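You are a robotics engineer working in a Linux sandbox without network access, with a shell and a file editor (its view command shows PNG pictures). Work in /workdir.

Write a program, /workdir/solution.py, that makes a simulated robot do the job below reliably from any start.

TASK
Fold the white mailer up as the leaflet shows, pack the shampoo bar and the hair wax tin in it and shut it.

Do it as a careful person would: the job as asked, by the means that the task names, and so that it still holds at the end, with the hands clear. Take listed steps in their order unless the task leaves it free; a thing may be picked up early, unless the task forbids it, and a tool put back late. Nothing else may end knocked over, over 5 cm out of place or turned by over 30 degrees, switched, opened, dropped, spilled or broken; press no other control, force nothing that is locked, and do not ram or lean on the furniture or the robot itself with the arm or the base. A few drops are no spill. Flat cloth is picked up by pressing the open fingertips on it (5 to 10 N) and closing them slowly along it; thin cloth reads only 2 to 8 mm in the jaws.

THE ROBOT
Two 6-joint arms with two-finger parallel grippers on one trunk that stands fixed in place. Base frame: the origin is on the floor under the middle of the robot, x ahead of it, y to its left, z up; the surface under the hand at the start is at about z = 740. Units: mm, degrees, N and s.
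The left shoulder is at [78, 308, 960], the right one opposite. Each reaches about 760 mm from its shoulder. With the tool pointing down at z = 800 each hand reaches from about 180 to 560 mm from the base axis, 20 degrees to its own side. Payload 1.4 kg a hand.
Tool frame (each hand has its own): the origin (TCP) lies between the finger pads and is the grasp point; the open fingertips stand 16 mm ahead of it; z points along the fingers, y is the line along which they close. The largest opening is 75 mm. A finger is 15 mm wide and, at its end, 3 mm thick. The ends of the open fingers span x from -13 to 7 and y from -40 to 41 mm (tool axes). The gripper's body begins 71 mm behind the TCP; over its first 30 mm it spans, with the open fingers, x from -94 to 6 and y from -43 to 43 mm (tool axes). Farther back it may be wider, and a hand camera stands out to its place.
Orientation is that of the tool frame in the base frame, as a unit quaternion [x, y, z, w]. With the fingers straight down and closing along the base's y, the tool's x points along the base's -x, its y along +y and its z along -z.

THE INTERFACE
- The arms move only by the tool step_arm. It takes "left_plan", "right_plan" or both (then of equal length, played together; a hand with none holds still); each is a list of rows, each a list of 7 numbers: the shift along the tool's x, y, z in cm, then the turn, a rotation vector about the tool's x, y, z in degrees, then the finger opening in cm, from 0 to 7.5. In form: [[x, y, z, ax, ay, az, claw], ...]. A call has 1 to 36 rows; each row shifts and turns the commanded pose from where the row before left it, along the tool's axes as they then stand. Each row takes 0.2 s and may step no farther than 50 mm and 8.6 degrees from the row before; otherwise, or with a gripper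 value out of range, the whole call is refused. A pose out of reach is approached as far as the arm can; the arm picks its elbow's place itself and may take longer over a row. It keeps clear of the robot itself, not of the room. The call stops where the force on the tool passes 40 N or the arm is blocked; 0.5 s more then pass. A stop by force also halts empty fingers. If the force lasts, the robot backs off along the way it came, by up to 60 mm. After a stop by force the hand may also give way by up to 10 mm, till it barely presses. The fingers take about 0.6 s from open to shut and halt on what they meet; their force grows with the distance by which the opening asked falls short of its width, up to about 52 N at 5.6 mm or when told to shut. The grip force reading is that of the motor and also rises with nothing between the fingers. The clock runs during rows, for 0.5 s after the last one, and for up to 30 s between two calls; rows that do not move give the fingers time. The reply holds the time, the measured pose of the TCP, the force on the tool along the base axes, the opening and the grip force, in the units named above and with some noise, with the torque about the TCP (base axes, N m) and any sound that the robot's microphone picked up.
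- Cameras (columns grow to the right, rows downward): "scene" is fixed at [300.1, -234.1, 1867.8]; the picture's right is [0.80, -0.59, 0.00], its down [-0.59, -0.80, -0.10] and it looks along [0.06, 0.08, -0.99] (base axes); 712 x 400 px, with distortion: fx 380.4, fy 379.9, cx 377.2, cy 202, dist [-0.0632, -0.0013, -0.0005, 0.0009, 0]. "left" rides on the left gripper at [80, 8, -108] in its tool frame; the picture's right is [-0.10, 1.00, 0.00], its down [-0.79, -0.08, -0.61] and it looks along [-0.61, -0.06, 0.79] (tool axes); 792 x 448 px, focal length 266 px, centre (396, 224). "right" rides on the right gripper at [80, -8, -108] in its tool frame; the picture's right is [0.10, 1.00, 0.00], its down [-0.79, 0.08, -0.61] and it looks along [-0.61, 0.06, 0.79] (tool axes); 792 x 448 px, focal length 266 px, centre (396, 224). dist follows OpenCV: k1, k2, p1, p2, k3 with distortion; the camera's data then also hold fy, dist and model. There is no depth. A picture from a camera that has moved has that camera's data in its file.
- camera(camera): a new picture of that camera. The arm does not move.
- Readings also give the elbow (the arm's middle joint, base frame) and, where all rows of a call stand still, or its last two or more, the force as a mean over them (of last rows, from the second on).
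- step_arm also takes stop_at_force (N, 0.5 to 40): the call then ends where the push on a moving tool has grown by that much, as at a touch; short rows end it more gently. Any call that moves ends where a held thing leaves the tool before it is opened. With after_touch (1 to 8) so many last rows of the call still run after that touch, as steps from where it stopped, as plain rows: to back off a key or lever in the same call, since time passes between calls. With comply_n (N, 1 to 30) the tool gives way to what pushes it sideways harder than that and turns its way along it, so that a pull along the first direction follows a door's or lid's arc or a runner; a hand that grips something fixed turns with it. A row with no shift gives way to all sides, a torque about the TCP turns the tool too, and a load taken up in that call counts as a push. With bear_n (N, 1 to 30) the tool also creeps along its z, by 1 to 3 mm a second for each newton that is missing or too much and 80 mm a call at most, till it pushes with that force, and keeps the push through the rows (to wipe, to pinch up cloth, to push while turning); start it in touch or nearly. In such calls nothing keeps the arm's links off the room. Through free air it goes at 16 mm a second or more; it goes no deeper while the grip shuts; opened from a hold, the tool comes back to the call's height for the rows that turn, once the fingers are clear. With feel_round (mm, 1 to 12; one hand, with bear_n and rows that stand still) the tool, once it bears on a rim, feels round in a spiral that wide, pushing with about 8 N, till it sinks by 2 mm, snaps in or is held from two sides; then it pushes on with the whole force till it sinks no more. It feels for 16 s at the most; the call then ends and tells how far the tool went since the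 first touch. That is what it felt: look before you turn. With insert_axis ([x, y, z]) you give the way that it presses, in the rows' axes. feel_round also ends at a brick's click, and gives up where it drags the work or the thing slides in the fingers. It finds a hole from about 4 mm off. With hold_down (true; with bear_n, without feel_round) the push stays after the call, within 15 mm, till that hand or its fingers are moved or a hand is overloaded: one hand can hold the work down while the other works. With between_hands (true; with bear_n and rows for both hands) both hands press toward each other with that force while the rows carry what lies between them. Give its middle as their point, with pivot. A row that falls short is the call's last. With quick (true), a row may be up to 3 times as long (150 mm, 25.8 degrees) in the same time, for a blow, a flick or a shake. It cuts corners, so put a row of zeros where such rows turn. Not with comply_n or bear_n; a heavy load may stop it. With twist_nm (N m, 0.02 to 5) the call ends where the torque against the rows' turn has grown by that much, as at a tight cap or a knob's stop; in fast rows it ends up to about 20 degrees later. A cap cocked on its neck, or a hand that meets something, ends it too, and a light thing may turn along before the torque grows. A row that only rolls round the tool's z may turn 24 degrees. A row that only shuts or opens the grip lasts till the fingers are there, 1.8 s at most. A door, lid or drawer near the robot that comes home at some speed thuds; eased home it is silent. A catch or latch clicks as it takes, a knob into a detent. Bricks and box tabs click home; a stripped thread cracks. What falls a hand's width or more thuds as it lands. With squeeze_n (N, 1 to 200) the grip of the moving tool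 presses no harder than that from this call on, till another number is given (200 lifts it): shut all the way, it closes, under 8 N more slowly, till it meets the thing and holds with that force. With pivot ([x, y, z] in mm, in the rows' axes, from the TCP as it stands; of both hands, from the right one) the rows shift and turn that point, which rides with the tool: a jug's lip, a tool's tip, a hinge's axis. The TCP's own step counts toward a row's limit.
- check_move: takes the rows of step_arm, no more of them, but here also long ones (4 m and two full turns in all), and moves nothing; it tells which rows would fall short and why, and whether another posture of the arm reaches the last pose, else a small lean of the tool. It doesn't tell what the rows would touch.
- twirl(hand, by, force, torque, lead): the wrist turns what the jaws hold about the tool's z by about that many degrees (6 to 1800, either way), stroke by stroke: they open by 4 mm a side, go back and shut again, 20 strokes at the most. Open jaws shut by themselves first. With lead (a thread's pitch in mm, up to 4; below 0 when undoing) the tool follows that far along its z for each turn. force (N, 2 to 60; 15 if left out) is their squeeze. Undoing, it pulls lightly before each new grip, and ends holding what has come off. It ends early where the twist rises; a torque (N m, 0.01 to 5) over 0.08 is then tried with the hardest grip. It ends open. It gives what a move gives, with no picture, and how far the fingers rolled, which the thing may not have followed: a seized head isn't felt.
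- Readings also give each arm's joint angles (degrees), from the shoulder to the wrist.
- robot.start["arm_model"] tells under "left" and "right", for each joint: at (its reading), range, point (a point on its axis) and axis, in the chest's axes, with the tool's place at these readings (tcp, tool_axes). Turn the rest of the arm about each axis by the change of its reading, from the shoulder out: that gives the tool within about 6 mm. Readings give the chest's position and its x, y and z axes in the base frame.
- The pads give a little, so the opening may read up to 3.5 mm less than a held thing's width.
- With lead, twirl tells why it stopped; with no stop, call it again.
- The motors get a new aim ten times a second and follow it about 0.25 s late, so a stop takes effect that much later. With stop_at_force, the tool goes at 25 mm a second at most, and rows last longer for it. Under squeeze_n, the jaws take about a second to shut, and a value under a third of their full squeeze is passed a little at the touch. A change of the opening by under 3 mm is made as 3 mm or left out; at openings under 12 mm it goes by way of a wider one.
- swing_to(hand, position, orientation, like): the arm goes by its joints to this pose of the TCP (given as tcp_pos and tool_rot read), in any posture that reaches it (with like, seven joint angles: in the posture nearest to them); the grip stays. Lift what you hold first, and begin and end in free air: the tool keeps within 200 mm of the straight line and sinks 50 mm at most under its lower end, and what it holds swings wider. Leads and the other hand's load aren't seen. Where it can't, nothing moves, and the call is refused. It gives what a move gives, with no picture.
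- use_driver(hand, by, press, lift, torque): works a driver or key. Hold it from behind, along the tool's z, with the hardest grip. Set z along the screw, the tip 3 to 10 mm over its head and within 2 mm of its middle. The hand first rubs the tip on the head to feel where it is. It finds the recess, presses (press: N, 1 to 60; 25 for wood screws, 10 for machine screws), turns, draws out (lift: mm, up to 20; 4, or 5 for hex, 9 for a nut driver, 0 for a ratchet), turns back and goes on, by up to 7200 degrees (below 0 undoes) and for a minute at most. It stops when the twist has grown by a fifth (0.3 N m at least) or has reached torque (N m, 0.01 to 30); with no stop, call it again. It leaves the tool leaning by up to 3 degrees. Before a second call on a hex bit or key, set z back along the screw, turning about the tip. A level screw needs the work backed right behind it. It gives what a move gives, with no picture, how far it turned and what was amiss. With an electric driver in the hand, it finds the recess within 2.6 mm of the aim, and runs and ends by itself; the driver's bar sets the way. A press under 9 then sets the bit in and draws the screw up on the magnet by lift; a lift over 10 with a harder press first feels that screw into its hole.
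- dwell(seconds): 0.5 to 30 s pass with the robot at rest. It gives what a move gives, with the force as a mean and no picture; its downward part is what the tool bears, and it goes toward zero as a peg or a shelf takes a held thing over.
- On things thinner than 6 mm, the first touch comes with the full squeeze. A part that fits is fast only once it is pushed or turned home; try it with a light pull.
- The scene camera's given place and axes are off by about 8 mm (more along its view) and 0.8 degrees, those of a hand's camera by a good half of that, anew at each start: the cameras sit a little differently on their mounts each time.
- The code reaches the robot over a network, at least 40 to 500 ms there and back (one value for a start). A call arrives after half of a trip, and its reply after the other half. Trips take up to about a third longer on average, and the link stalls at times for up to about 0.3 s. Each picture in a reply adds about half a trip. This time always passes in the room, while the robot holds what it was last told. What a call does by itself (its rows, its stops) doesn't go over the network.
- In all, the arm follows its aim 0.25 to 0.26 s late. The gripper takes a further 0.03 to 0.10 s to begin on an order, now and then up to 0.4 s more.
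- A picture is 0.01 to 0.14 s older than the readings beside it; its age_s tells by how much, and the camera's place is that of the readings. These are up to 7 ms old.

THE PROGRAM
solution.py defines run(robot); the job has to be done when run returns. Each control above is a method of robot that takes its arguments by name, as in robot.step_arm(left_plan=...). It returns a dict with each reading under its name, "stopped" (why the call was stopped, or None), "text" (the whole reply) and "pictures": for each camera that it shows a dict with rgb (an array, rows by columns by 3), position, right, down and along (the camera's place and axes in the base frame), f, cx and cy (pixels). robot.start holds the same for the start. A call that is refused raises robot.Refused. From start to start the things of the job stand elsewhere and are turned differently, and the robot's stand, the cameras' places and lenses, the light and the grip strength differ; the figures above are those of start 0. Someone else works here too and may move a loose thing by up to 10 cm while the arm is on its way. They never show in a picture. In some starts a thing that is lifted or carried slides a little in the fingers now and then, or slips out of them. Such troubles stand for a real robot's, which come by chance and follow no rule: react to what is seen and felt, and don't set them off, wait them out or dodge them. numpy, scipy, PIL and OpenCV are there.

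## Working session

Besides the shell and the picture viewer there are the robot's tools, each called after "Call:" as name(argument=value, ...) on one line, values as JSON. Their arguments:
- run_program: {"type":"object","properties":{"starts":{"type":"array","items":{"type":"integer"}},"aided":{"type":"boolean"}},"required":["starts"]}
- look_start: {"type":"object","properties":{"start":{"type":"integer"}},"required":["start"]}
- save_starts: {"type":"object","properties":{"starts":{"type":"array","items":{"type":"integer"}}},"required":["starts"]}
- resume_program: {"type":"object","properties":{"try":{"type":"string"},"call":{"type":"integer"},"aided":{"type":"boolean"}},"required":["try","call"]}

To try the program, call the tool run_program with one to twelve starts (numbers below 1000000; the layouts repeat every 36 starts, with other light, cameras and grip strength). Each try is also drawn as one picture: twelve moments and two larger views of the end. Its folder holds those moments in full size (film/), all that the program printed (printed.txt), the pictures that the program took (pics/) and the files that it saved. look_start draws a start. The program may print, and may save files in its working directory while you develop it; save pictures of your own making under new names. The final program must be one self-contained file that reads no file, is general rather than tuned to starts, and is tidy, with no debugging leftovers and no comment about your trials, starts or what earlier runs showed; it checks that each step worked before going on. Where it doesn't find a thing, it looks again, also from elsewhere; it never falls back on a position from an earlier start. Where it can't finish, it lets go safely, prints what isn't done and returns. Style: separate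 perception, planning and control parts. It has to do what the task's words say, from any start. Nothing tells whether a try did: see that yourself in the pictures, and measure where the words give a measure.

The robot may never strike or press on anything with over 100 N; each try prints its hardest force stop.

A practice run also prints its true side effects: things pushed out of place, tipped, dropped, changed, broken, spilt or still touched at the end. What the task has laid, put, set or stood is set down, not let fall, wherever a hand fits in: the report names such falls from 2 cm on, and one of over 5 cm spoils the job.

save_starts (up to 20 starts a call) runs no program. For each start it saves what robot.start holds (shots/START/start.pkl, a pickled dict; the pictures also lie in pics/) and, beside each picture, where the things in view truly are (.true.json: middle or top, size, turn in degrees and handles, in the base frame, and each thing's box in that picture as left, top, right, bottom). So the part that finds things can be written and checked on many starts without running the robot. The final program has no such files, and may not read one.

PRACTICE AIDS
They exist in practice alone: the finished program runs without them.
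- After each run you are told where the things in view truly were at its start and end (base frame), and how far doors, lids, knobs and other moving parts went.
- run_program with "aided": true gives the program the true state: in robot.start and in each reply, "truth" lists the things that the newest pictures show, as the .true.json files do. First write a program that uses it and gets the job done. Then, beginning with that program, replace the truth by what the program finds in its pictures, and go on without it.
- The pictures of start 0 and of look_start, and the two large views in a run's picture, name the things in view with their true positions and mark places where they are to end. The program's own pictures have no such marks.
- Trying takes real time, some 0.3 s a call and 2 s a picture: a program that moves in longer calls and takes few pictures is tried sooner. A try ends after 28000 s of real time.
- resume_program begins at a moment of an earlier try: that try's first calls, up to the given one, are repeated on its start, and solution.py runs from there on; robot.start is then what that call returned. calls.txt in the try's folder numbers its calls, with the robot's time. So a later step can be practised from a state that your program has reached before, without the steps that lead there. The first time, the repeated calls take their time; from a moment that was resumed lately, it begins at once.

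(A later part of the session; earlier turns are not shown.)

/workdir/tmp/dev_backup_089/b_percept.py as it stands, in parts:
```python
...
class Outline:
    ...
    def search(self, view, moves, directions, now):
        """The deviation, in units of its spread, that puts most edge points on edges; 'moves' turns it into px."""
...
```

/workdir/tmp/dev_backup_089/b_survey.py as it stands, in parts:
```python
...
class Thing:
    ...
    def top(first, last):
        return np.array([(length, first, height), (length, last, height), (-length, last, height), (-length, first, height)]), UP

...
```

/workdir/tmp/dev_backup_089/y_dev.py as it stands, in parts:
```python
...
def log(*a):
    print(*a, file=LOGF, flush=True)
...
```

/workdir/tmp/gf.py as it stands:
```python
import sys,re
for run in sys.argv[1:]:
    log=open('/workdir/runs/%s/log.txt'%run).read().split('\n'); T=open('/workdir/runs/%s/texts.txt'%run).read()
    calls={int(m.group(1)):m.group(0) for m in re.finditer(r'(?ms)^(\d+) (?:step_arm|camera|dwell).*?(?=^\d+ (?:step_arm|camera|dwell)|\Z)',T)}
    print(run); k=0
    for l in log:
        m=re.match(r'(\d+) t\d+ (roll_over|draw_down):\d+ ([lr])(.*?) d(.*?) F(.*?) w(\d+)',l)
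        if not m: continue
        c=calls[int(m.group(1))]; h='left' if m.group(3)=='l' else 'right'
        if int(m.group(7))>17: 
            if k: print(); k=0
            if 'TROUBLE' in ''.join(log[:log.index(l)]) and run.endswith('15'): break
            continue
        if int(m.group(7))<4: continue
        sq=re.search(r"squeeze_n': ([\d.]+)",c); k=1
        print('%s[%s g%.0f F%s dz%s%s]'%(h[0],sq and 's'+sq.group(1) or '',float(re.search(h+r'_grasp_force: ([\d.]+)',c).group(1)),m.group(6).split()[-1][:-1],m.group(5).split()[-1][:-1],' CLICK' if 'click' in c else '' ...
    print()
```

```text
truly, at the start (base frame, mm): white mailer middle [368.0, 1.0, 741.0], turned 150.0 degrees; shampoo bar middle [430.0, 312.0, 750.0], turned 139.0 degrees; white mailer inside top [366.0, -2.0, 743.0], turned 150.0 degrees; hair wax tin middle [461.0, -280.0, 749.0], turned -127.0 degrees; white mailer right front ear middle [320.0, 122.0, 741.0], turned to -0.0 degrees (shut 90.0, open 0.0); white mailer right outer wall middle [269.0, 59.0, 741.0], turned to -0.0 degrees (shut 90.0, open 0.0); white mailer right wall top middle [240.0, 76.0, 741.0], turned to -0.0 degrees (shut 90.0, open 0.0); white mailer right inner wall middle [212.0, 92.0, 741.0], turned to -0.0 degrees (shut 90.0, open 0.0); white mailer front wall middle [409.0, 72.0, 741.0], turned to 0.0 degrees (shut 90.0, open 0.0); white mailer right back ear middle [239.0, -17.0, 741.0], turned to 0.0 degrees (shut 90.0, open 0.0); white mailer back wall middle [326.0, -70.0, 741.0], turned to -0.0 degrees (shut 90.0, open 0.0); white mailer left front ear middle [497.0, 19.0, 741.0], turned to -0.0 degrees (shut 90.0, open 0.0); white mailer right lid wing middle [204.0, -92.0, 741.0], turned to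 0.0 degrees (shut 90.0, open 0.0); white mailer left outer wall middle [466.0, -56.0, 741.0], turned to -0.0 degrees (shut 90.0, open 0.0); white mailer tuck flap middle [247.0, -205.0, 741.0], turned to -0.0 degrees (shut 90.0, open 0.0); white mailer lid middle [286.0, -139.0, 741.0], turned to -0.0 degrees (shut 90.0, open 0.0)
truly, at the end (base frame, mm): white mailer right wall top middle [413.0, -80.0, 802.0], turned to 94.6 degrees (shut 90.0, open 0.0); white mailer left wall top middle [415.0, 81.0, 803.0], turned to 82.4 degrees (shut 90.0, open 0.0); white mailer right outer wall middle [413.0, -83.0, 772.0], turned to 89.6 degrees (shut 90.0, open 0.0); white mailer left outer wall middle [415.0, 84.0, 772.0], turned to 89.6 degrees (shut 90.0, open 0.0); white mailer right inner wall middle [413.0, -76.0, 772.0], turned to 84.7 degrees (shut 90.0, open 0.0); white mailer right lid wing middle [415.0, -72.0, 778.0], turned to 89.0 degrees (shut 90.0, open 0.0); white mailer left inner wall middle [415.0, 77.0, 774.0], turned to 96.9 degrees (shut 90.0, open 0.0); white mailer left lid wing middle [416.0, 73.0, 778.0], turned to 89.0 degrees (shut 90.0, open 0.0); white mailer lid middle [414.0, 0.0, 800.0], turned to 91.5 degrees (shut 90.0, open 0.0); white mailer front wall middle [362.0, 1.0, 772.0], turned to 89.3 degrees (shut 90.0, open 0.0); white mailer tuck flap middle [365.0, 1.0, 771.0], turned to 88.1 degrees (shut 90.0, open 0.0); white mailer back wall middle [465.0, 0.0, 772.0], turned to 91.0 degrees (shut 90.0, open 0.0)
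truly, parts that move: white mailer right front ear turns from 90 (shut) to 0 (open) degrees: -0 at the start, -11.6 to 166.4 on the way, 89.8 at the end; white mailer right outer wall turns from 90 (shut) to 0 (open) degrees: -0 at the start, -0 to 90.4 on the way, 89.6 at the end; white mailer right wall top turns from 90 (shut) to 0 (open) degrees: -0 at the start, -0 to 99 on the way, 94.6 at the end; white mailer right inner wall turns from 90 (shut) to 0 (open) degrees: -0 at the start, -0 to 109.3 on the way, 84.7 at the end; white mailer front wall turns from 90 (shut) to 0 (open) degrees: 0 at the start, 0 to 140.4 on the way, 89.3 at the end; white mailer right back ear turns from 90 (shut) to 0 (open) degrees: 0 at the start, -14.7 to 172 on the way, 90 at the end; white mailer back wall turns from 90 (shut) to 0 (open) degrees: -0 at the start, -0 to 141.9 on the way, 91 at the end; white mailer left front ear turns from 90 (shut) to 0 (open) degrees: -0 at the start, -11.6 to 164.6 on the way, 89.5 at the end

start 154: the program ran to its end; ended at 1141 s after 581 calls; force stops 0; side effects: none; picture: runs/089_start154/film.png
truly, at the start (base frame, mm): white mailer middle [439.0, -51.0, 741.0], turned 27.0 degrees; shampoo bar middle [548.0, 186.0, 750.0], turned -29.0 degrees; white mailer inside top [438.0, -48.0, 743.0], turned 27.0 degrees; hair wax tin middle [406.0, -292.0, 749.0], turned 165.0 degrees; white mailer tuck flap middle [330.0, 161.0, 741.0], turned to -0.0 degrees (shut 90.0, open 0.0); white mailer left front ear middle [385.0, -170.0, 741.0], turned to -0.0 degrees (shut 90.0, open 0.0); white mailer left inner wall middle [279.0, -134.0, 741.0], turned to -0.0 degrees (shut 90.0, open 0.0); white mailer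 right lid wing middle [449.0, 136.0, 741.0], turned to 0.0 degrees (shut 90.0, open 0.0); white mailer left wall top middle [308.0, -119.0, 741.0], turned to -0.0 degrees (shut 90.0, open 0.0)
truly, at the end (base frame, mm): white mailer right wall top middle [403.0, -82.0, 802.0], turned to 94.0 degrees (shut 90.0, open 0.0); white mailer left wall top middle [403.0, 78.0, 802.0], turned to 92.0 degrees (shut 90.0, open 0.0); white mailer right outer wall middle [403.0, -85.0, 772.0], turned to 89.6 degrees (shut 90.0, open 0.0); white mailer left outer wall middle [403.0, 82.0, 772.0], turned to 89.6 degrees (shut 90.0, open 0.0); white mailer right inner wall middle [403.0, -78.0, 772.0], turned to 85.3 degrees (shut 90.0, open 0.0); white mailer right lid wing middle [405.0, -74.0, 778.0], turned to 89.0 degrees (shut 90.0, open 0.0); white mailer left inner wall middle [403.0, 75.0, 773.0], turned to 87.3 degrees (shut 90.0, open 0.0); white mailer left lid wing middle [404.0, 71.0, 778.0], turned to 89.0 degrees (shut 90.0, open 0.0); white mailer lid middle [404.0, -2.0, 800.0], turned to 91.4 degrees (shut 90.0, open 0.0); white mailer front wall middle [351.0, -2.0, 772.0], turned to 89.3 degrees (shut 90.0, open 0.0); white mailer tuck flap middle [354.0, -2.0, 771.0], turned to 88.1 degrees (shut 90.0, open 0.0); white mailer back wall middle [454.0, -2.0, 772.0], turned to 91.1 degrees (shut 90.0, open 0.0)
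truly, parts that move: white mailer tuck flap turns from 90 (shut) to 0 (open) degrees: -0 at the start, -1.1 to 128.9 on the way, 88.1 at the end; white mailer left front ear turns from 90 (shut) to 0 (open) degrees: -0 at the start, -22 to 164.1 on the way, 89.4 at the end; white mailer left inner wall turns from 90 (shut) to 0 (open) degrees: -0 at the start, -0 to 114.9 on the way, 87.3 at the end; white mailer right lid wing turns from 90 (shut) to 0 (open) degrees: 0 at the start, -1.8 to 149.9 on the way, 89 at the end; white mailer left wall top turns from 90 (shut) to 0 (open) degrees: -0 at the start, -0 to 97.5 on the way, 92 at the end; white mailer left outer wall turns from 90 (shut) to 0 (open) degrees: -0 at the start, -0 to 90.5 on the way, 89.6 at the end; white mailer lid turns from 90 (shut) to 0 (open) degrees: -0 at the start, -20.9 to 91.5 on the way, 91.4 at the end; white mailer front wall turns from 90 (shut) to 0 (open) degrees: 0 at the start, 0 to 144.3 on the way, 89.3 at the end
Trouble when trying to raise the front wall: the front wall does not stand.

start 155: the program ran to its end; ended at 1031 s after 589 calls; force stops 0; side effects: none; picture: runs/089_start155/film.png
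truly, at the start (base frame, mm): white mailer middle [541.0, 217.0, 741.0], turned 162.0 degrees; shampoo bar middle [499.0, 467.0, 750.0], turned -15.0 degrees; white mailer inside top [539.0, 213.0, 743.0], turned 162.0 degrees; hair wax tin middle [456.0, -199.0, 749.0], turned -65.0 degrees; white mailer right inner wall middle [369.0, 273.0, 741.0], turned to -0.0 degrees (shut 90.0, open 0.0); white mailer right wall top middle [400.0, 263.0, 741.0], turned to -0.0 degrees (shut 90.0, open 0.0); white mailer right front ear middle [468.0, 325.0, 741.0], turned to -0.0 degrees (shut 90.0, open 0.0); white mailer right outer wall middle [432.0, 252.0, 741.0], turned to -0.0 degrees (shut 90.0, open 0.0)
truly, at the end (base frame, mm): white mailer left wall top middle [421.0, 79.0, 802.0], turned to 93.9 degrees (shut 90.0, open 0.0); white mailer right wall top middle [424.0, -81.0, 802.0], turned to 94.1 degrees (shut 90.0, open 0.0); white mailer left outer wall middle [421.0, 82.0, 772.0], turned to 89.6 degrees (shut 90.0, open 0.0); white mailer left inner wall middle [421.0, 75.0, 772.0], turned to 85.4 degrees (shut 90.0, open 0.0); white mailer right outer wall middle [424.0, -85.0, 772.0], turned to 89.6 degrees (shut 90.0, open 0.0); white mailer left lid wing middle [423.0, 71.0, 778.0], turned to 89.0 degrees (shut 90.0, open 0.0); white mailer right inner wall middle [424.0, -77.0, 772.0], turned to 85.2 degrees (shut 90.0, open 0.0); white mailer right lid wing middle [425.0, -73.0, 778.0], turned to 89.0 degrees (shut 90.0, open 0.0); white mailer lid middle [423.0, -1.0, 800.0], turned to 91.5 degrees (shut 90.0, open 0.0); white mailer front wall middle [371.0, -2.0, 772.0], turned to 89.3 degrees (shut 90.0, open 0.0); white mailer back wall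 middle [473.0, 0.0, 772.0], turned to 91.1 degrees (shut 90.0, open 0.0)
truly, parts that move: white mailer right inner wall turns from 90 (shut) to 0 (open) degrees: -0 at the start, -0 to 110.6 on the way, 85.2 at the end; white mailer right wall top turns from 90 (shut) to 0 (open) degrees: -0 at the start, -0.1 to 98.9 on the way, 94.1 at the end; white mailer right front ear turns from 90 (shut) to 0 (open) degrees: -0 at the start, -14.9 to 164.2 on the way, 90 at the end; white mailer right outer wall turns from 90 (shut) to 0 (open) degrees: -0 at the start, -0 to 90.4 on the way, 89.6 at the end; white mailer right back ear turns from 90 (shut) to 0 (open) degrees: 0 at the start, -20.9 to 172 on the way, 90.1 at the end; white mailer front wall turns from 90 (shut) to 0 (open) degrees: 0 at the start, 0 to 142 on the way, 89.3 at the end; white mailer right lid wing turns from 90 (shut) to 0 (open) degrees: 0 at the start, 0 to 149 on the way, 89 at the end; white mailer back wall turns from 90 (shut) to 0 (open) degrees: -0 at the start, -0 to 143.9 on the way, 91.1 at the end
Trouble when trying to pack the thing on the left: stopped in row 8 (left hand): the held thing left the tool; the commanded pose is now the measured one.

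start 156: the program ran to its end; ended at 1003 s after 577 calls; force stops 0; side effects: none; picture: runs/089_start156/film.png
truly, at the start (base frame, mm): white mailer middle [477.0, -18.0, 741.0], turned -53.0 degrees; shampoo bar middle [516.0, 260.0, 750.0], turned 57.0 degrees; white mailer inside top [480.0, -16.0, 743.0], turned -53.0 degrees; hair wax tin middle [473.0, -325.0, 749.0], turned 128.0 degrees; white mailer left inner wall middle [368.0, 126.0, 741.0], turned to -0.0 degrees (shut 90.0, open 0.0); white mailer left wall top middle [388.0, 100.0, 741.0], turned to -0.0 degrees (shut 90.0, open 0.0); white mailer left outer wall middle [408.0, 73.0, 741.0], turned to -0.0 degrees (shut 90.0, open 0.0); white mailer left front ear middle [351.0, 15.0, 741.0], turned to -0.0 degrees (shut 90.0, open 0.0); white mailer front wall middle [412.0, -67.0, 741.0], turned to 0.0 degrees (shut 90.0, open 0.0); white mailer right front ear middle [474.0, -148.0, 741.0], turned to -0.0 degrees (shut 90.0, open 0.0); white mailer left back ear middle [479.0, 112.0, 741.0], turned to 0.0 degrees (shut 90.0, open 0.0); white mailer right outer wall middle [546.0, -109.0, 741.0], turned to -0.0 degrees (shut 90.0, open 0.0); white mailer right wall top middle [566.0, -136.0, 741.0], turned to -0.0 degrees (shut 90.0, open 0.0); white mailer right inner wall middle [586.0, -162.0, 741.0], turned to -0.0 degrees (shut 90.0, open 0.0); white mailer left lid wing middle [550.0, 155.0, 741.0], turned to 0.0 degrees (shut 90.0, open 0.0); white mailer back wall middle [542.0, 32.0, 741.0], turned to -0.0 degrees (shut 90.0, open 0.0)
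truly, at the end (base frame, mm): white mailer right wall top middle [405.0, -91.0, 802.0], turned to 94.9 degrees (shut 90.0, open 0.0); white mailer right outer wall middle [405.0, -95.0, 772.0], turned to 89.6 degrees (shut 90.0, open 0.0); white mailer left wall top middle [410.0, 69.0, 802.0], turned to 93.9 degrees (shut 90.0, open 0.0); white mailer right inner wall middle [405.0, -88.0, 772.0], turned to 84.4 degrees (shut 90.0, open 0.0); white mailer right lid wing middle [407.0, -84.0, 778.0], turned to 89.0 degrees (shut 90.0, open 0.0); white mailer left outer wall middle [411.0, 72.0, 772.0], turned to 89.6 degrees (shut 90.0, open 0.0); white mailer left inner wall middle [410.0, 65.0, 772.0], turned to 85.5 degrees (shut 90.0, open 0.0); white mailer left lid wing middle [412.0, 61.0, 778.0], turned to 89.0 degrees (shut 90.0, open 0.0); white mailer lid middle [408.0, -11.0, 800.0], turned to 91.5 degrees (shut 90.0, open 0.0); white mailer front wall middle [356.0, -10.0, 772.0], turned to 89.2 degrees (shut 90.0, open 0.0); white mailer tuck flap middle [359.0, -10.0, 771.0], turned to 88.1 degrees (shut 90.0, open 0.0); white mailer back wall middle [459.0, -13.0, 772.0], turned to 91.1 degrees (shut 90.0, open 0.0)
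truly, parts that move: white mailer left inner wall turns from 90 (shut) to 0 (open) degrees: -0 at the start, -0 to 112.5 on the way, 85.5 at the end; white mailer left wall top turns from 90 (shut) to 0 (open) degrees: -0 at the start, -0 to 95 on the way, 93.9 at the end; white mailer left outer wall turns from 90 (shut) to 0 (open) degrees: -0 at the start, -0 to 90.6 on the way, 89.6 at the end; white mailer left front ear turns from 90 (shut) to 0 (open) degrees: -0 at the start, -6.1 to 164.3 on the way, 89.4 at the end; white mailer front wall turns from 90 (shut) to 0 (open) degrees: 0 at the start, 0 to 137.8 on the way, 89.2 at the end; white mailer right front ear turns from 90 (shut) to 0 (open) degrees: -0 at the start, -6.1 to 166.4 on the way, 89.4 at the end; white mailer left back ear turns from 90 (shut) to 0 (open) degrees: 0 at the start, -19.3 to 158.6 on the way, 89.4 at the end; white mailer right outer wall turns from 90 (shut) to 0 (open) degrees: -0 at the start, -0 to 90.4 on the way, 89.6 at the end

start 157: the program ran to its end; ended at 1013 s after 529 calls; force stops 0; side effects: none; picture: runs/089_start157/film.png
truly, at the start (base frame, mm): white mailer middle [433.0, -151.0, 741.0], turned 106.0 degrees; shampoo bar middle [445.0, 366.0, 750.0], turned -110.0 degrees; white mailer inside top [429.0, -152.0, 743.0], turned 106.0 degrees; hair wax tin middle [395.0, -441.0, 749.0], turned 124.0 degrees; white mailer left back ear middle [385.0, -272.0, 741.0], turned to 0.0 degrees (shut 90.0, open 0.0); white mailer left lid wing middle [304.0, -287.0, 741.0], turned to 0.0 degrees (shut 90.0, open 0.0); white mailer left outer wall middle [465.0, -260.0, 741.0], turned to -0.0 degrees (shut 90.0, open 0.0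); white mailer left wall top middle [475.0, -292.0, 741.0], turned to -0.0 degrees (shut 90.0, open 0.0); white mailer back wall middle [354.0, -174.0, 741.0], turned to -0.0 degrees (shut 90.0, open 0.0); white mailer lid middle [277.0, -197.0, 741.0], turned to -0.0 degrees (shut 90.0, open 0.0); white mailer left inner wall middle [484.0, -324.0, 741.0], turned to -0.0 degrees (shut 90.0, open 0.0); white mailer tuck flap middle [204.0, -218.0, 741.0], turned to -0.0 degrees (shut 90.0, open 0.0); white mailer left front ear middle [539.0, -226.0, 741.0], turned to -0.0 degrees (shut 90.0, open 0.0); white mailer right lid wing middle [250.0, -106.0, 741.0], turned to 0.0 degrees (shut 90.0, open 0.0); white mailer right back ear middle [327.0, -75.0, 741.0], turned to 0.0 degrees (shut 90.0, open 0.0); white mailer front wall middle [511.0, -128.0, 741.0], turned to 0.0 degrees (shut 90.0, open 0.0)
truly, at the end (base frame, mm): white mailer left wall top middle [416.0, 82.0, 802.0], turned to 93.9 degrees (shut 90.0, open 0.0); white mailer right wall top middle [421.0, -78.0, 802.0], turned to 94.0 degrees (shut 90.0, open 0.0); white mailer left outer wall middle [416.0, 85.0, 772.0], turned to 89.6 degrees (shut 90.0, open 0.0); white mailer right outer wall middle [421.0, -82.0, 772.0], turned to 89.6 degrees (shut 90.0, open 0.0); white mailer left inner wall middle [416.0, 78.0, 772.0], turned to 85.4 degrees (shut 90.0, open 0.0); white mailer left lid wing middle [418.0, 74.0, 778.0], turned to 89.0 degrees (shut 90.0, open 0.0); white mailer right inner wall middle [421.0, -75.0, 772.0], turned to 85.3 degrees (shut 90.0, open 0.0); white mailer right lid wing middle [422.0, -71.0, 778.0], turned to 89.0 degrees (shut 90.0, open 0.0); white mailer lid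 middle [419.0, 2.0, 800.0], turned to 91.5 degrees (shut 90.0, open 0.0); white mailer front wall middle [367.0, 0.0, 772.0], turned to 89.3 degrees (shut 90.0, open 0.0); white mailer tuck flap middle [370.0, 0.0, 771.0], turned to 88.1 degrees (shut 90.0, open 0.0); white mailer back wall middle [470.0, 3.0, 772.0], turned to 91.1 degrees (shut 90.0, open 0.0)
truly, parts that move: white mailer left back ear turns from 90 (shut) to 0 (open) degrees: 0 at the start, -21.6 to 156.9 on the way, 89.4 at the end; white mailer left lid wing turns from 90 (shut) to 0 (open) degrees: 0 at the start, -1.2 to 147.6 on the way, 89 at the end; white mailer left outer wall turns from 90 (shut) to 0 (open) degrees: -0 at the start, -0 to 90.4 on the way, 89.6 at the end; white mailer left wall top turns from 90 (shut) to 0 (open) degrees: -0 at the start, -0 to 97.8 on the way, 93.9 at the end; white mailer back wall turns from 90 (shut) to 0 (open) degrees: -0 at the start, -0 to 144.2 on the way, 91.1 at the end; white mailer lid turns from 90 (shut) to 0 (open) degrees: -0 at the start, -20 to 91.5 on the way, 91.5 at the end; white mailer left inner wall turns from 90 (shut) to 0 (open) degrees: -0 at the start, -0 to 112.6 on the way, 85.4 at the end; white mailer tuck flap turns from 90 (shut) to 0 (open) degrees: -0 at the start, -2.3 to 107.4 on the way, 88.1 at the end

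start 158: the program ran to its end; ended at 960 s after 569 calls; force stops 0; side effects: none; picture: runs/089_start158/film.png
truly, at the start (base frame, mm): white mailer middle [451.0, 14.0, 741.0], turned -135.0 degrees; shampoo bar middle [478.0, 245.0, 750.0], turned -77.0 degrees; white mailer inside top [453.0, 11.0, 743.0], turned -135.0 degrees; hair wax tin middle [357.0, -276.0, 749.0], turned 55.0 degrees; white mailer right inner wall middle [323.0, -114.0, 741.0], turned to -0.0 degrees (shut 90.0, open 0.0); white mailer left front ear middle [466.0, 143.0, 741.0], turned to -0.0 degrees (shut 90.0, open 0.0)
truly, at the end (base frame, mm): white mailer right wall top middle [420.0, -82.0, 802.0], turned to 94.1 degrees (shut 90.0, open 0.0); white mailer left wall top middle [421.0, 78.0, 803.0], turned to 83.9 degrees (shut 90.0, open 0.0); white mailer right outer wall middle [420.0, -86.0, 772.0], turned to 89.6 degrees (shut 90.0, open 0.0); white mailer right inner wall middle [420.0, -79.0, 772.0], turned to 85.2 degrees (shut 90.0, open 0.0); white mailer right lid wing middle [421.0, -75.0, 778.0], turned to 89.0 degrees (shut 90.0, open 0.0); white mailer left outer wall middle [421.0, 81.0, 772.0], turned to 89.6 degrees (shut 90.0, open 0.0); white mailer left inner wall middle [421.0, 74.0, 774.0], turned to 95.4 degrees (shut 90.0, open 0.0); white mailer lid middle [421.0, -2.0, 800.0], turned to 91.5 degrees (shut 90.0, open 0.0); white mailer front wall middle [369.0, -2.0, 772.0], turned to 89.3 degrees (shut 90.0, open 0.0); white mailer tuck flap middle [372.0, -2.0, 771.0], turned to 88.1 degrees (shut 90.0, open 0.0); white mailer back wall middle [472.0, -3.0, 772.0], turned to 91.1 degrees (shut 90.0, open 0.0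)
truly, parts that move: white mailer right inner wall turns from 90 (shut) to 0 (open) degrees: -0 at the start, -0 to 112.4 on the way, 85.2 at the end; white mailer left front ear turns from 90 (shut) to 0 (open) degrees: -0 at the start, -12.2 to 163.9 on the way, 89.4 at the end; white mailer right lid wing turns from 90 (shut) to 0 (open) degrees: 0 at the start, -0.3 to 150.1 on the way, 89 at the end; white mailer right back ear turns from 90 (shut) to 0 (open) degrees: 0 at the start, -18.2 to 169.7 on the way, 90.1 at the end; white mailer right wall top turns from 90 (shut) to 0 (open) degrees: -0 at the start, -0 to 99 on the way, 94.1 at the end; white mailer front wall turns from 90 (shut) to 0 (open) degrees: 0 at the start, 0 to 140.7 on the way, 89.3 at the end; white mailer right outer wall turns from 90 (shut) to 0 (open) degrees: -0 at the start, -0 to 90.5 on the way, 89.6 at the end; white mailer left wall top turns from 90 (shut) to 0 (open) degrees: -0 at the start, -0 to 95.2 on the way, 83.9 at the end

start 159: the program ran to its end; ended at 1055 s after 546 calls; force stops 0; side effects: none; picture: runs/089_start159/film.png
truly, at the start (base frame, mm): white mailer middle [325.0, -92.0, 741.0], turned -145.0 degrees; shampoo bar middle [371.0, 112.0, 750.0], turned 48.0 degrees; white mailer inside top [328.0, -96.0, 743.0], turned -145.0 degrees; hair wax tin middle [407.0, -410.0, 749.0], turned -80.0 degrees; white mailer right lid wing middle [340.0, -280.0, 741.0], turned to 0.0 degrees (shut 90.0, open 0.0); white mailer tuck flap middle [461.0, -289.0, 741.0], turned to -0.0 degrees (shut 90.0, open 0.0); white mailer right back ear middle [287.0, -217.0, 741.0], turned to 0.0 degrees (shut 90.0, open 0.0); white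 mailer left front ear middle [364.0, 32.0, 741.0], turned to -0.0 degrees (shut 90.0, open 0.0); white mailer lid middle [418.0, -226.0, 741.0], turned to -0.0 degrees (shut 90.0, open 0.0); white mailer right inner wall middle [176.0, -195.0, 741.0], turned to -0.0 degrees (shut 90.0, open 0.0)
truly, at the end (base frame, mm): white mailer left wall top middle [414.0, 84.0, 802.0], turned to 90.8 degrees (shut 90.0, open 0.0); white mailer right wall top middle [415.0, -76.0, 802.0], turned to 94.1 degrees (shut 90.0, open 0.0); white mailer left outer wall middle [414.0, 88.0, 772.0], turned to 89.5 degrees (shut 90.0, open 0.0); white mailer right outer wall middle [415.0, -79.0, 772.0], turned to 89.6 degrees (shut 90.0, open 0.0); white mailer left inner wall middle [414.0, 81.0, 773.0], turned to 88.5 degrees (shut 90.0, open 0.0); white mailer left lid wing middle [416.0, 77.0, 778.0], turned to 89.0 degrees (shut 90.0, open 0.0); white mailer right inner wall middle [415.0, -72.0, 772.0], turned to 85.2 degrees (shut 90.0, open 0.0); white mailer right lid wing middle [416.0, -68.0, 778.0], turned to 89.0 degrees (shut 90.0, open 0.0); white mailer lid middle [415.0, 4.0, 800.0], turned to 91.5 degrees (shut 90.0, open 0.0); white mailer front wall middle [363.0, 4.0, 772.0], turned to 89.3 degrees (shut 90.0, open 0.0); white mailer back wall middle [466.0, 4.0, 772.0], turned to 91.1 degrees (shut 90.0, open 0.0)
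truly, parts that move: white mailer right lid wing turns from 90 (shut) to 0 (open) degrees: 0 at the start, 0 to 150.2 on the way, 89 at the end; white mailer tuck flap turns from 90 (shut) to 0 (open) degrees: -0 at the start, -1.3 to 111.6 on the way, 88.1 at the end; white mailer right back ear turns from 90 (shut) to 0 (open) degrees: 0 at the start, -18 to 167.6 on the way, 90 at the end; white mailer left front ear turns from 90 (shut) to 0 (open) degrees: -0 at the start, -11.7 to 162.8 on the way, 89.4 at the end; white mailer lid turns from 90 (shut) to 0 (open) degrees: -0 at the start, -19.7 to 91.5 on the way, 91.5 at the end; white mailer right inner wall turns from 90 (shut) to 0 (open) degrees: -0 at the start, -0 to 109.2 on the way, 85.2 at the end; white mailer back wall turns from 90 (shut) to 0 (open) degrees: -0 at the start, -0 to 142.8 on the way, 91.1 at the end; white mailer right wall top turns from 90 (shut) to 0 (open) degrees: -0 at the start, -0 to 99 on the way, 94.1 at the end

start 160: the program ran to its end; ended at 1026 s after 564 calls; force stops 0; side effects: none; picture: runs/089_start160/film.png
truly, at the start (base frame, mm): white mailer middle [445.0, 158.0, 741.0], turned 68.0 degrees; shampoo bar middle [398.0, 476.0, 750.0], turned -118.0 degrees; white mailer inside top [442.0, 160.0, 743.0], turned 68.0 degrees; hair wax tin middle [503.0, -181.0, 749.0], turned 30.0 degrees; white mailer right lid wing middle [330.0, 306.0, 741.0], turned to 0.0 degrees (shut 90.0, open 0.0); white mailer lid middle [295.0, 219.0, 741.0], turned to -0.0 degrees (shut 90.0, open 0.0); white mailer tuck flap middle [224.0, 247.0, 741.0], turned to -0.0 degrees (shut 90.0, open 0.0); white mailer right back ear middle [409.0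, 283.0, 741.0], turned to 0.0 degrees (shut 90.0, open 0.0); white mailer back wall middle [369.0, 189.0, 741.0], turned to -0.0 degrees (shut 90.0, open 0.0); white mailer left lid wing middle [259.0, 131.0, 741.0], turned to 0.0 degrees (shut 90.0, open 0.0); white mailer right outer wall middle [488.0, 264.0, 741.0], turned to -0.0 degrees (shut 90.0, open 0.0); white mailer right wall top middle [500.0, 295.0, 741.0], turned to -0.0 degrees (shut 90.0, open 0.0); white mailer left back ear middle [332.0, 93.0, 741.0], turned to 0.0 degrees (shut 90.0, open 0.0); white mailer right inner wall middle [513.0, 326.0, 741.0], turned to -0.0 degrees (shut 90.0, open 0.0); white mailer right front ear middle [558.0, 223.0, 741.0], turned to -0.0 degrees (shut 90.0, open 0.0); white mailer left outer wall middle [403.0, 52.0, 741.0], turned to -0.0 degrees (shut 90.0, open 0.0)
truly, at the end (base frame, mm): white mailer left wall top middle [407.0, 86.0, 802.0], turned to 93.9 degrees (shut 90.0, open 0.0); white mailer right wall top middle [413.0, -74.0, 802.0], turned to 93.9 degrees (shut 90.0, open 0.0); white mailer left outer wall middle [407.0, 90.0, 772.0], turned to 89.6 degrees (shut 90.0, open 0.0); white mailer right outer wall middle [413.0, -77.0, 772.0], turned to 89.6 degrees (shut 90.0, open 0.0); white mailer left inner wall middle [407.0, 82.0, 772.0], turned to 85.4 degrees (shut 90.0, open 0.0); white mailer left lid wing middle [409.0, 79.0, 778.0], turned to 89.0 degrees (shut 90.0, open 0.0); white mailer right inner wall middle [413.0, -70.0, 772.0], turned to 85.4 degrees (shut 90.0, open 0.0); white mailer right lid wing middle [414.0, -66.0, 778.0], turned to 90.4 degrees (shut 90.0, open 0.0); white mailer lid middle [410.0, 6.0, 800.0],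 turned to 91.5 degrees (shut 90.0, open 0.0); white mailer front wall middle [358.0, 4.0, 772.0], turned to 89.3 degrees (shut 90.0, open 0.0); white mailer tuck flap middle [361.0, 4.0, 771.0], turned to 88.1 degrees (shut 90.0, open 0.0); white mailer back wall middle [461.0, 8.0, 772.0], turned to 91.1 degrees (shut 90.0, open 0.0)
truly, parts that move: white mailer right lid wing turns from 90 (shut) to 0 (open) degrees: 0 at the start, -1.6 to 152.9 on the way, 90.4 at the end; white mailer lid turns from 90 (shut) to 0 (open) degrees: -0 at the start, -22.8 to 91.5 on the way, 91.5 at the end; white mailer tuck flap turns from 90 (shut) to 0 (open) degrees: -0 at the start, -1.7 to 106.5 on the way, 88.1 at the end; white mailer right back ear turns from 90 (shut) to 0 (open) degrees: 0 at the start, -23.8 to 172 on the way, 91.2 at the end; white mailer back wall turns from 90 (shut) to 0 (open) degrees: -0 at the start, -0 to 145 on the way, 91.1 at the end; white mailer left lid wing turns from 90 (shut) to 0 (open) degrees: 0 at the start, 0 to 145.2 on the way, 89 at the end; white mailer right outer wall turns from 90 (shut) to 0 (open) degrees: -0 at the start, -0 to 90.5 on the way, 89.6 at the end; white mailer right wall top turns from 90 (shut) to 0 (open) degrees: -0 at the start, -0 to 98.9 on the way, 93.9 at the end

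start 161: the program ran to its end; ended at 1026 s after 546 calls; force stops 0; side effects: none; picture: runs/089_start161/film.png
truly, at the start (base frame, mm): white mailer middle [395.0, 86.0, 741.0], turned -64.0 degrees; shampoo bar middle [445.0, 332.0, 750.0], turned 31.0 degrees; white mailer inside top [399.0, 88.0, 743.0], turned -64.0 degrees; hair wax tin middle [354.0, -328.0, 749.0], turned -134.0 degrees; white mailer left wall top middle [331.0, 219.0, 741.0], turned to -0.0 degrees (shut 90.0, open 0.0); white mailer left outer wall middle [346.0, 189.0, 741.0], turned to -0.0 degrees (shut 90.0, open 0.0); white mailer left inner wall middle [317.0, 249.0, 741.0], turned to -0.0 degrees (shut 90.0, open 0.0); white mailer right front ear middle [367.0, -41.0, 741.0], turned to -0.0 degrees (shut 90.0, open 0.0); white mailer left back ear middle [423.0, 213.0, 741.0], turned to 0.0 degrees (shut 90.0, open 0.0); white mailer left front ear middle [278.0, 143.0, 741.0], turned to -0.0 degrees (shut 90.0, open 0.0); white mailer front wall middle [322.0, 50.0, 741.0], turned to 0.0 degrees (shut 90.0, open 0.0); white mailer back wall middle [469.0, 121.0, 741.0], turned to -0.0 degrees (shut 90.0, open 0.0); white mailer left lid wing middle [501.0, 241.0, 741.0], turned to 0.0 degrees (shut 90.0, open 0.0); white mailer right outer wall middle [444.0, -17.0, 741.0], turned to -0.0 degrees (shut 90.0, open 0.0); white mailer right wall top middle [459.0, -47.0, 741.0], turned to -0.0 degrees (shut 90.0, open 0.0); white mailer right inner wall middle [473.0, -77.0, 741.0], turned to -0.0 degrees (shut 90.0, open 0.0)
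truly, at the end (base frame, mm): white mailer right wall top middle [410.0, -79.0, 802.0], turned to 93.9 degrees (shut 90.0, open 0.0); white mailer left wall top middle [411.0, 82.0, 802.0], turned to 93.9 degrees (shut 90.0, open 0.0); white mailer right outer wall middle [410.0, -82.0, 772.0], turned to 89.6 degrees (shut 90.0, open 0.0); white mailer left outer wall middle [411.0, 85.0, 772.0], turned to 89.6 degrees (shut 90.0, open 0.0); white mailer right inner wall middle [410.0, -75.0, 772.0], turned to 85.4 degrees (shut 90.0, open 0.0); white mailer left inner wall middle [411.0, 78.0, 772.0], turned to 85.4 degrees (shut 90.0, open 0.0); white mailer right lid wing middle [411.0, -71.0, 778.0], turned to 89.7 degrees (shut 90.0, open 0.0); white mailer left lid wing middle [412.0, 74.0, 778.0], turned to 89.0 degrees (shut 90.0, open 0.0); white mailer lid middle [411.0, 2.0, 800.0], turned to 91.5 degrees (shut 90.0, open 0.0); white mailer front wall middle [358.0, 2.0, 772.0], turned to 89.3 degrees (shut 90.0, open 0.0); white mailer back wall middle [461.0, 1.0, 772.0], turned to 91.1 degrees (shut 90.0, open 0.0)
truly, parts that move: white mailer left wall top turns from 90 (shut) to 0 (open) degrees: -0 at the start, -0 to 97.5 on the way, 93.9 at the end; white mailer left outer wall turns from 90 (shut) to 0 (open) degrees: -0 at the start, -0 to 90.4 on the way, 89.6 at the end; white mailer left inner wall turns from 90 (shut) to 0 (open) degrees: -0 at the start, -0 to 108.8 on the way, 85.4 at the end; white mailer right front ear turns from 90 (shut) to 0 (open) degrees: -0 at the start, -13 to 167.4 on the way, 89.7 at the end; white mailer left back ear turns from 90 (shut) to 0 (open) degrees: 0 at the start, -19.7 to 160 on the way, 89.4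 at the end; white mailer left front ear turns from 90 (shut) to 0 (open) degrees: -0 at the start, -13 to 164.8 on the way, 89.5 at the end; white mailer front wall turns from 90 (shut) to 0 (open) degrees: 0 at the start, 0 to 141.1 on the way, 89.3 at the end; white mailer back wall turns from 90 (shut) to 0 (open) degrees: -0 at the start, -0 to 143.5 on the way, 91.1 at the end
```

```bash
cd /workdir; python3 tmp/gf.py 089 2>&1 | cut -c1-230; for s in 151 153 158 159 154; do echo $s $(grep -c "heard: click" runs/089_start$s/texts.txt); done; python3 tmp/inb2.py | grep ^089
```

```text
Traceback (most recent call last):
  File "/workdir/tmp/gf.py", line 3, in <module>
    log=open('/workdir/runs/%s/log.txt'%run).read().split('\n'); T=open('/workdir/runs/%s/texts.txt'%run).read()
        ~~~~^^^^^^^^^^^^^^^^^^^^^^^^^^^^^^^^
FileNotFoundError: [Errno 2] No such file or directory: '/workdir/runs/089/log.txt'
151 2
153 2
158 2
159 2
154 2
089_start140  | bar off seen  -5 true -13:  -8/  5  -4/  8  -4/  9  -4/ -9 end seen  -9 true  -4 | tin off seen   7 true   1: -10/ -7  -3/ -1  -3/ -0  -3/-19 end seen  -3 true  -3
089_start151  | bar off seen  -1 true  -1:  -3/ -1  -0/  2  -0/  2  -0/-14 end seen  -4 true  -0 | tin off seen   4 true  -3:  -9/ -1  -6/ -0  -6/  2  -6/-16 end seen  -7 true  -6
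089_start152  | bar off seen  -2 true  -3:  -6/  0  -1/  4  -1/  4  -1/-11 end seen  -5 true  -1 | tin off seen  -1 true  -0:  -4/ -1   1/  4   1/  4   1/-13 end seen  -0 true   1
089_start153  | bar off seen  -1 true  -1:  -5/  0  -1/  3  -2/  3  -2/-12 end seen  -5 true  -2 | tin off seen   8 true  -0:  -7/ -5  -2/ -1  -1/ -1  -1/-18 end seen  -2 true  -1
089_start154  | bar off seen   1 true   3:  -1/  0   4/  4   4/  4   4/-13 end seen  -1 true   4 | tin off seen  -1 true  -0:   0/  2   4/  4   4/  6   4/-13 end seen   4 true   4
089_start155  | bar off seen   1 true  -2:  -4/ -0   3/  5   3/  5   3/-13 end seen  -3 true   2 | tin off seen   2 true   7:  -1/ -1   2/  1   2/  2   2/-15 end seen   3 true   2
089_start156  | bar off seen   2 true  -2:  -3/ -1   0/  4   1/  4   1/-15 end seen  -7 true   1 | tin off seen   4 true  -2:  -7/ -5  -2/ -0  -3/  1  -3/-18 end seen  -4 true  -3
089_start157  | bar off seen  -1 true  -3:  -6/ -1  -4/  3  -4/  3  -4/-14 end seen  -8 true  -4 | tin off seen   1 true   1:  -2/ -0   2/  2   2/  4   2/-14 end seen   1 true   2
089_start158  | bar off seen   1 true   1:  -0/  1  -1/  3  -0/  3  -0/-13 end seen  -2 true  -0 end seen   4 true   5
089_start159  | bar off seen   0 true  -2:  -3/ -0  -0/  5  -0/  5  -0/-13 end seen  -3 true  -0 | tin off seen   7 true  -5: -14/ -6  -8/ -2  -8/ -0  -8/-19 end seen  -7 true  -8
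089_start160  | bar off seen   1 true  -1:  -5/ -2  -1/  2  -1/  3  -1/-14 end seen  -5 true  -1 | tin off seen   3 true  -1:  -7/ -4  -2/  0  -3/  1  -3/-15 end seen  -2 true  -3
089_start161  | bar off seen  -2 true  -2:  -1/  2   4/  7   4/  6   4/-11 end seen  -1 true   4 | tin off seen   4 true  -1: -11/ -6  -5/ -0  -4/  0  -4/-18 end seen  -3 true  -4
```

```bash
cd /workdir && awk '/==== .*fold the left wall/{f=1} /==== .*lean the lid/{f=0} f' runs/089_start153/log.txt | tail -32 | cut -c1-200; grep -n "heard" runs/089_start153/texts.txt | cut -c1-200 | sed 's/.*heard/heard/' 
```

```text
264 t420 get_under:1688 l[-240 -13 35] d[0 2 1] F[1 -3 -0] w0 | 
265 t421 get_under:1689 l[-222 -14 7] d[2 1 -0] F[-1 0 2] w0 | 
266 t422 get_under:1689 l[-223 -13 8] d[1 2 1] F[-3 4 -2] w0 | 
267 t423 get_under:1689 l[-223 -14 8] d[1 1 0] F[-1 2 -1] w0 | 
268 t424 get_under:1689 l[-223 -15 8] d[1 -0 0] F[-1 1 -1] w0 | 
269 t426 get_under:1690 l[-194 -16 2] d[-1 -1 0] F[-2 2 -1] w0 | 
270 t430 raise_side:1882 r[50 -60 29] d[5 -5 -4] F[3 0 22] w2 | box[420 -3 742 -90 0] outerL=4
  G 271-271 raise_side:1884 l 0.84/239 0.1s B[413 -7 -90] err[-6.4 -3.6 -0.3]  | 
272 t436 raise_side:1887 l[-79 -16 114] d[1 -1 2] F[-0 2 -0] w0 | innerL=6 topL=7 outerL=88
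273 t440 roll_over:1912 l[-66 -1 60] d[2 -1 2] F[-6 -2 4] w62 | topL=46 innerL=13 outerL=90 feL=95
275 t448 roll_over:1913 r[43 -58 28] d[6 -7 -5] F[-0 2 20] w2 | topL=93 innerL=67 feL=92 beL=89
276 t450 roll_over:1913 l[-70 1 33] d[4 1 2] F[-6 0 1] w21 | beL=92
277 t453 lock_wall:1922 l[-75 1 34] d[-1 1 1] F[-5 -2 -2] w13 | innerL=99 topL=74 beL=90
278 t456 lock_wall:1922 l[-77 1 35] d[2 1 2] F[2 3 -1] w10 | innerL=113 topL=65
279 t457 draw_down:1939 l[-79 1 33] d[1 1 1] F[-3 0 1] w9 | innerL=108 topL=72
280 t460 draw_down:1940 l[-78 -2 30] d[2 -2 -2] F[-2 0 14] w9 | 
281 t463 draw_down:1939 l[-79 1 33] d[1 1 1] F[-3 -2 1] w9 | 
   ** 282 heard: click
282 t467 draw_down:1940 l[-80 -6 25] d[-0 -6 -7] F[0 0 22] w9 | innerL=98 topL=83 back=88
283 t472 release:1422 l[-79 -1 30] d[1 -1 -2] F[-0 0 -0] w30 | 
284 t473 release:1423 l[-77 -35 127] d[3 1 1] F[-0 0 -1] w30 | 
285 t476 press_wall:1947 l[-82 7 68] d[-2 -1 -4] F[-2 -6 2] w0 | 
  G 286-286 press_wall:1947 l 0.85/156 0.1s B[413 -8 -91] err[-6.5 -4.7 -0.7] topL=90/82 innerL=90/97 | 
287 t477 press_wall:1947 l[-78 6 72] d[2 -2 0] F[-2 -1 3] w0 | 
288 t478 press_wall:1947 l[-79 7 72] d[0 -1 0] F[0 -1 -0] w0 | 
289 t482 press_wall:1948 l[-84 -2 58] d[-4 -10 -6] F[0 1 22] w0 | 
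290 t486 let_go:1416 l[-79 9 79] d[0 1 3] F[1 1 -3] w0 | 
291 t487 let_go:1417 l[-110 -27 119] d[0 0 2] F[1 3 -0] w0 | 
292 t492 release:1422 r[39 -53 33] d[3 -2 0] F[1 0 1] w30 | 
293 t493 release:1423 r[59 -55 109] d[2 -4 -4] F[-0 -0 0] w30 | 
294 t496 fold_side:1969 l[-347 -86 179] d[-0 2 -1] F[1 -3 -2] w74 r[332 -80 177] d[-1 -0 -3] F[0 -0 1] w74 | 
  G 295-297 fold_side:1976 slr 0.88/700 0.3s B[414 -7 -91] err[-6.4 -3.8 -1.0] topL=90/82 innerL=90/97 | 
heard: click
heard: click
```

```bash
cd /workdir && cat > tmp/wl.py <<'EOF'
import re,glob,sys
for f in sorted(sum((glob.glob('runs/%s_*/log.txt'%r) for r in sys.argv[1:]),[])):
    s=''; top={'L':0,'R':0}; side=None; clicked=False; n=0
    for l in open(f):
        if l.startswith('===='):
            side='L' if 'left wall' in l else 'R' if 'right wall' in l else None; n=0
            if side: s+=' || '+side
        if l.startswith('  G') or l.startswith('DONE'): continue
        for m in re.finditer(r'top([LR])=(\d+)',l): top[m.group(1)]=int(m.group(2))
        if not side: continue
        if 'heard: click' in l: clicked=True; continue
        if 'draw_down' in l and re.search(r'F\[\S+ \S+ (\d\d)\]',l): n+=1
        if clicked: s+=' click@%d top %d'%(n,top[side]); clicked=False
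        m=re.search(r'press_wall:\d+ [lr]\[(\S+) (\S+) (\S+)\] d\[.*?\] F\[\S+ \S+ (\d\d)\]',l)
        if m: s+=' press[%s %s %s] top %d'%(*m.groups()[:3],top[side])
    print(f[5:17],s,'| end',top['L'],top['R'])
EOF
python3 tmp/wl.py 086 088 089
```

```text
086_start115  || L click@0 top 80 press[-82 -4 54] top 94 || R click@0 top 82 press[83 -2 56] top 94 | end 94 94
086_start122  || L click@0 top 81 press[-82 -0 57] top 94 || R click@0 top 83 press[81 -3 54] top 94 | end 94 94
086_start136  || L click@1 top 81 press[-80 -3 56] top 94 || R click@3 top 82 press[85 -1 55] top 94 | end 94 94
086_start138  || L click@0 top 83 press[-83 -1 56] top 95 || R click@2 top 80 press[84 -1 54] top 94 | end 94 94
086_start140  || L click@1 top 80 press[-80 -4 55] top 93 || R | end 93 3
086_start141  || L click@0 top 80 press[-80 -4 55] top 94 || R click@1 top 82 press[84 -0 55] top 94 | end 95 95
086_start142  || L click@2 top 80 press[-84 -0 56] top 94 || R click@1 top 80 press[84 -5 55] top 80 | end 94 94
086_start143  || L click@2 top 81 press[-83 -3 56] top 94 || R click@1 top 81 press[85 0 54] top 94 | end 94 94
086_start144  || L click@3 top 80 press[-82 -3 56] top 94 || R click@2 top 84 press[84 1 57] top 94 | end 94 94
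088_start140  || L click@3 top 84 press[-80 -6 53] top 94 || R click@1 top 81 press[84 -2 56] top 94 | end 94 94
088_start141  || L click@0 top 80 press[-82 -2 56] top 94 || R click@1 top 81 press[85 -1 56] top 94 | end 94 94
088_start145  || L click@3 top 80 press[-84 0 55] top 94 || R click@2 top 80 press[86 -3 53] top 80 | end 94 94
088_start146  || L click@0 top 81 press[-83 -1 56] top 94 || R click@2 top 82 press[85 -1 54] top 94 | end 94 94
088_start147  || L click@1 top 82 press[-82 -2 55] top 94 || R click@0 top 81 press[83 -2 56] top 94 | end 94 94
088_start148  || L click@0 top 81 press[-85 0 53] top 94 || R click@2 top 82 press[87 0 56] top 91 | end 94 94
088_start149  || L click@0 top 82 press[-83 -3 54] top 93 || R click@0 top 83 press[82 -3 56] top 94 | end 93 94
088_start150  || L click@2 top 82 press[-82 -3 56] top 94 || R click@2 top 80 press[84 -2 55] top 94 | end 94 94
089_start140  || L click@1 top 78 press[-80 -5 56] top 94 || R click@0 top 82 press[83 -1 55] top 94 | end 94 94
089_start151  || L click@1 top 80 press[-82 -4 56] top 89 || R click@1 top 81 press[85 -2 55] top 91 | end 90 94
089_start152  || L click@3 top 82 press[-88 0 54] top 94 || R click@2 top 90 press[85 0 56] top 93 | end 94 94
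089_start153  || L click@2 top 83 press[-84 -2 58] top 83 || R click@2 top 83 press[83 -3 54] top 94 | end 82 95
089_start154  || L click@2 top 80 press[-85 1 56] top 91 || R click@1 top 82 press[84 -3 55] top 94 | end 92 94
089_start155  || L click@2 top 78 press[-83 -2 56] top 94 || R click@0 top 81 press[80 -2 55] top 94 | end 94 94
089_start156  || L click@0 top 81 press[-82 -1 55] top 94 || R click@1 top 81 press[85 -1 55] top 94 | end 94 95
089_start157  || L click@2 top 80 press[-82 -4 56] top 94 || R click@1 top 80 press[83 -1 56] top 94 | end 94 94
089_start158  || L click@1 top 81 press[-84 -5 55] top 81 || R click@1 top 80 press[82 -2 55] top 94 | end 84 94
089_start159  || L click@1 top 80 press[-82 -4 56] top 91 || R click@1 top 80 press[81 -1 57] top 94 | end 91 94
089_start160  || L click@2 top 78 press[-84 -2 54] top 94 || R click@2 top 81 press[85 2 56] top 94 | end 94 94
089_start161  || L click@0 top 80 press[-83 -1 55] top 94 || R click@1 top 81 press[86 -0 56] top 94 | end 94 94
```

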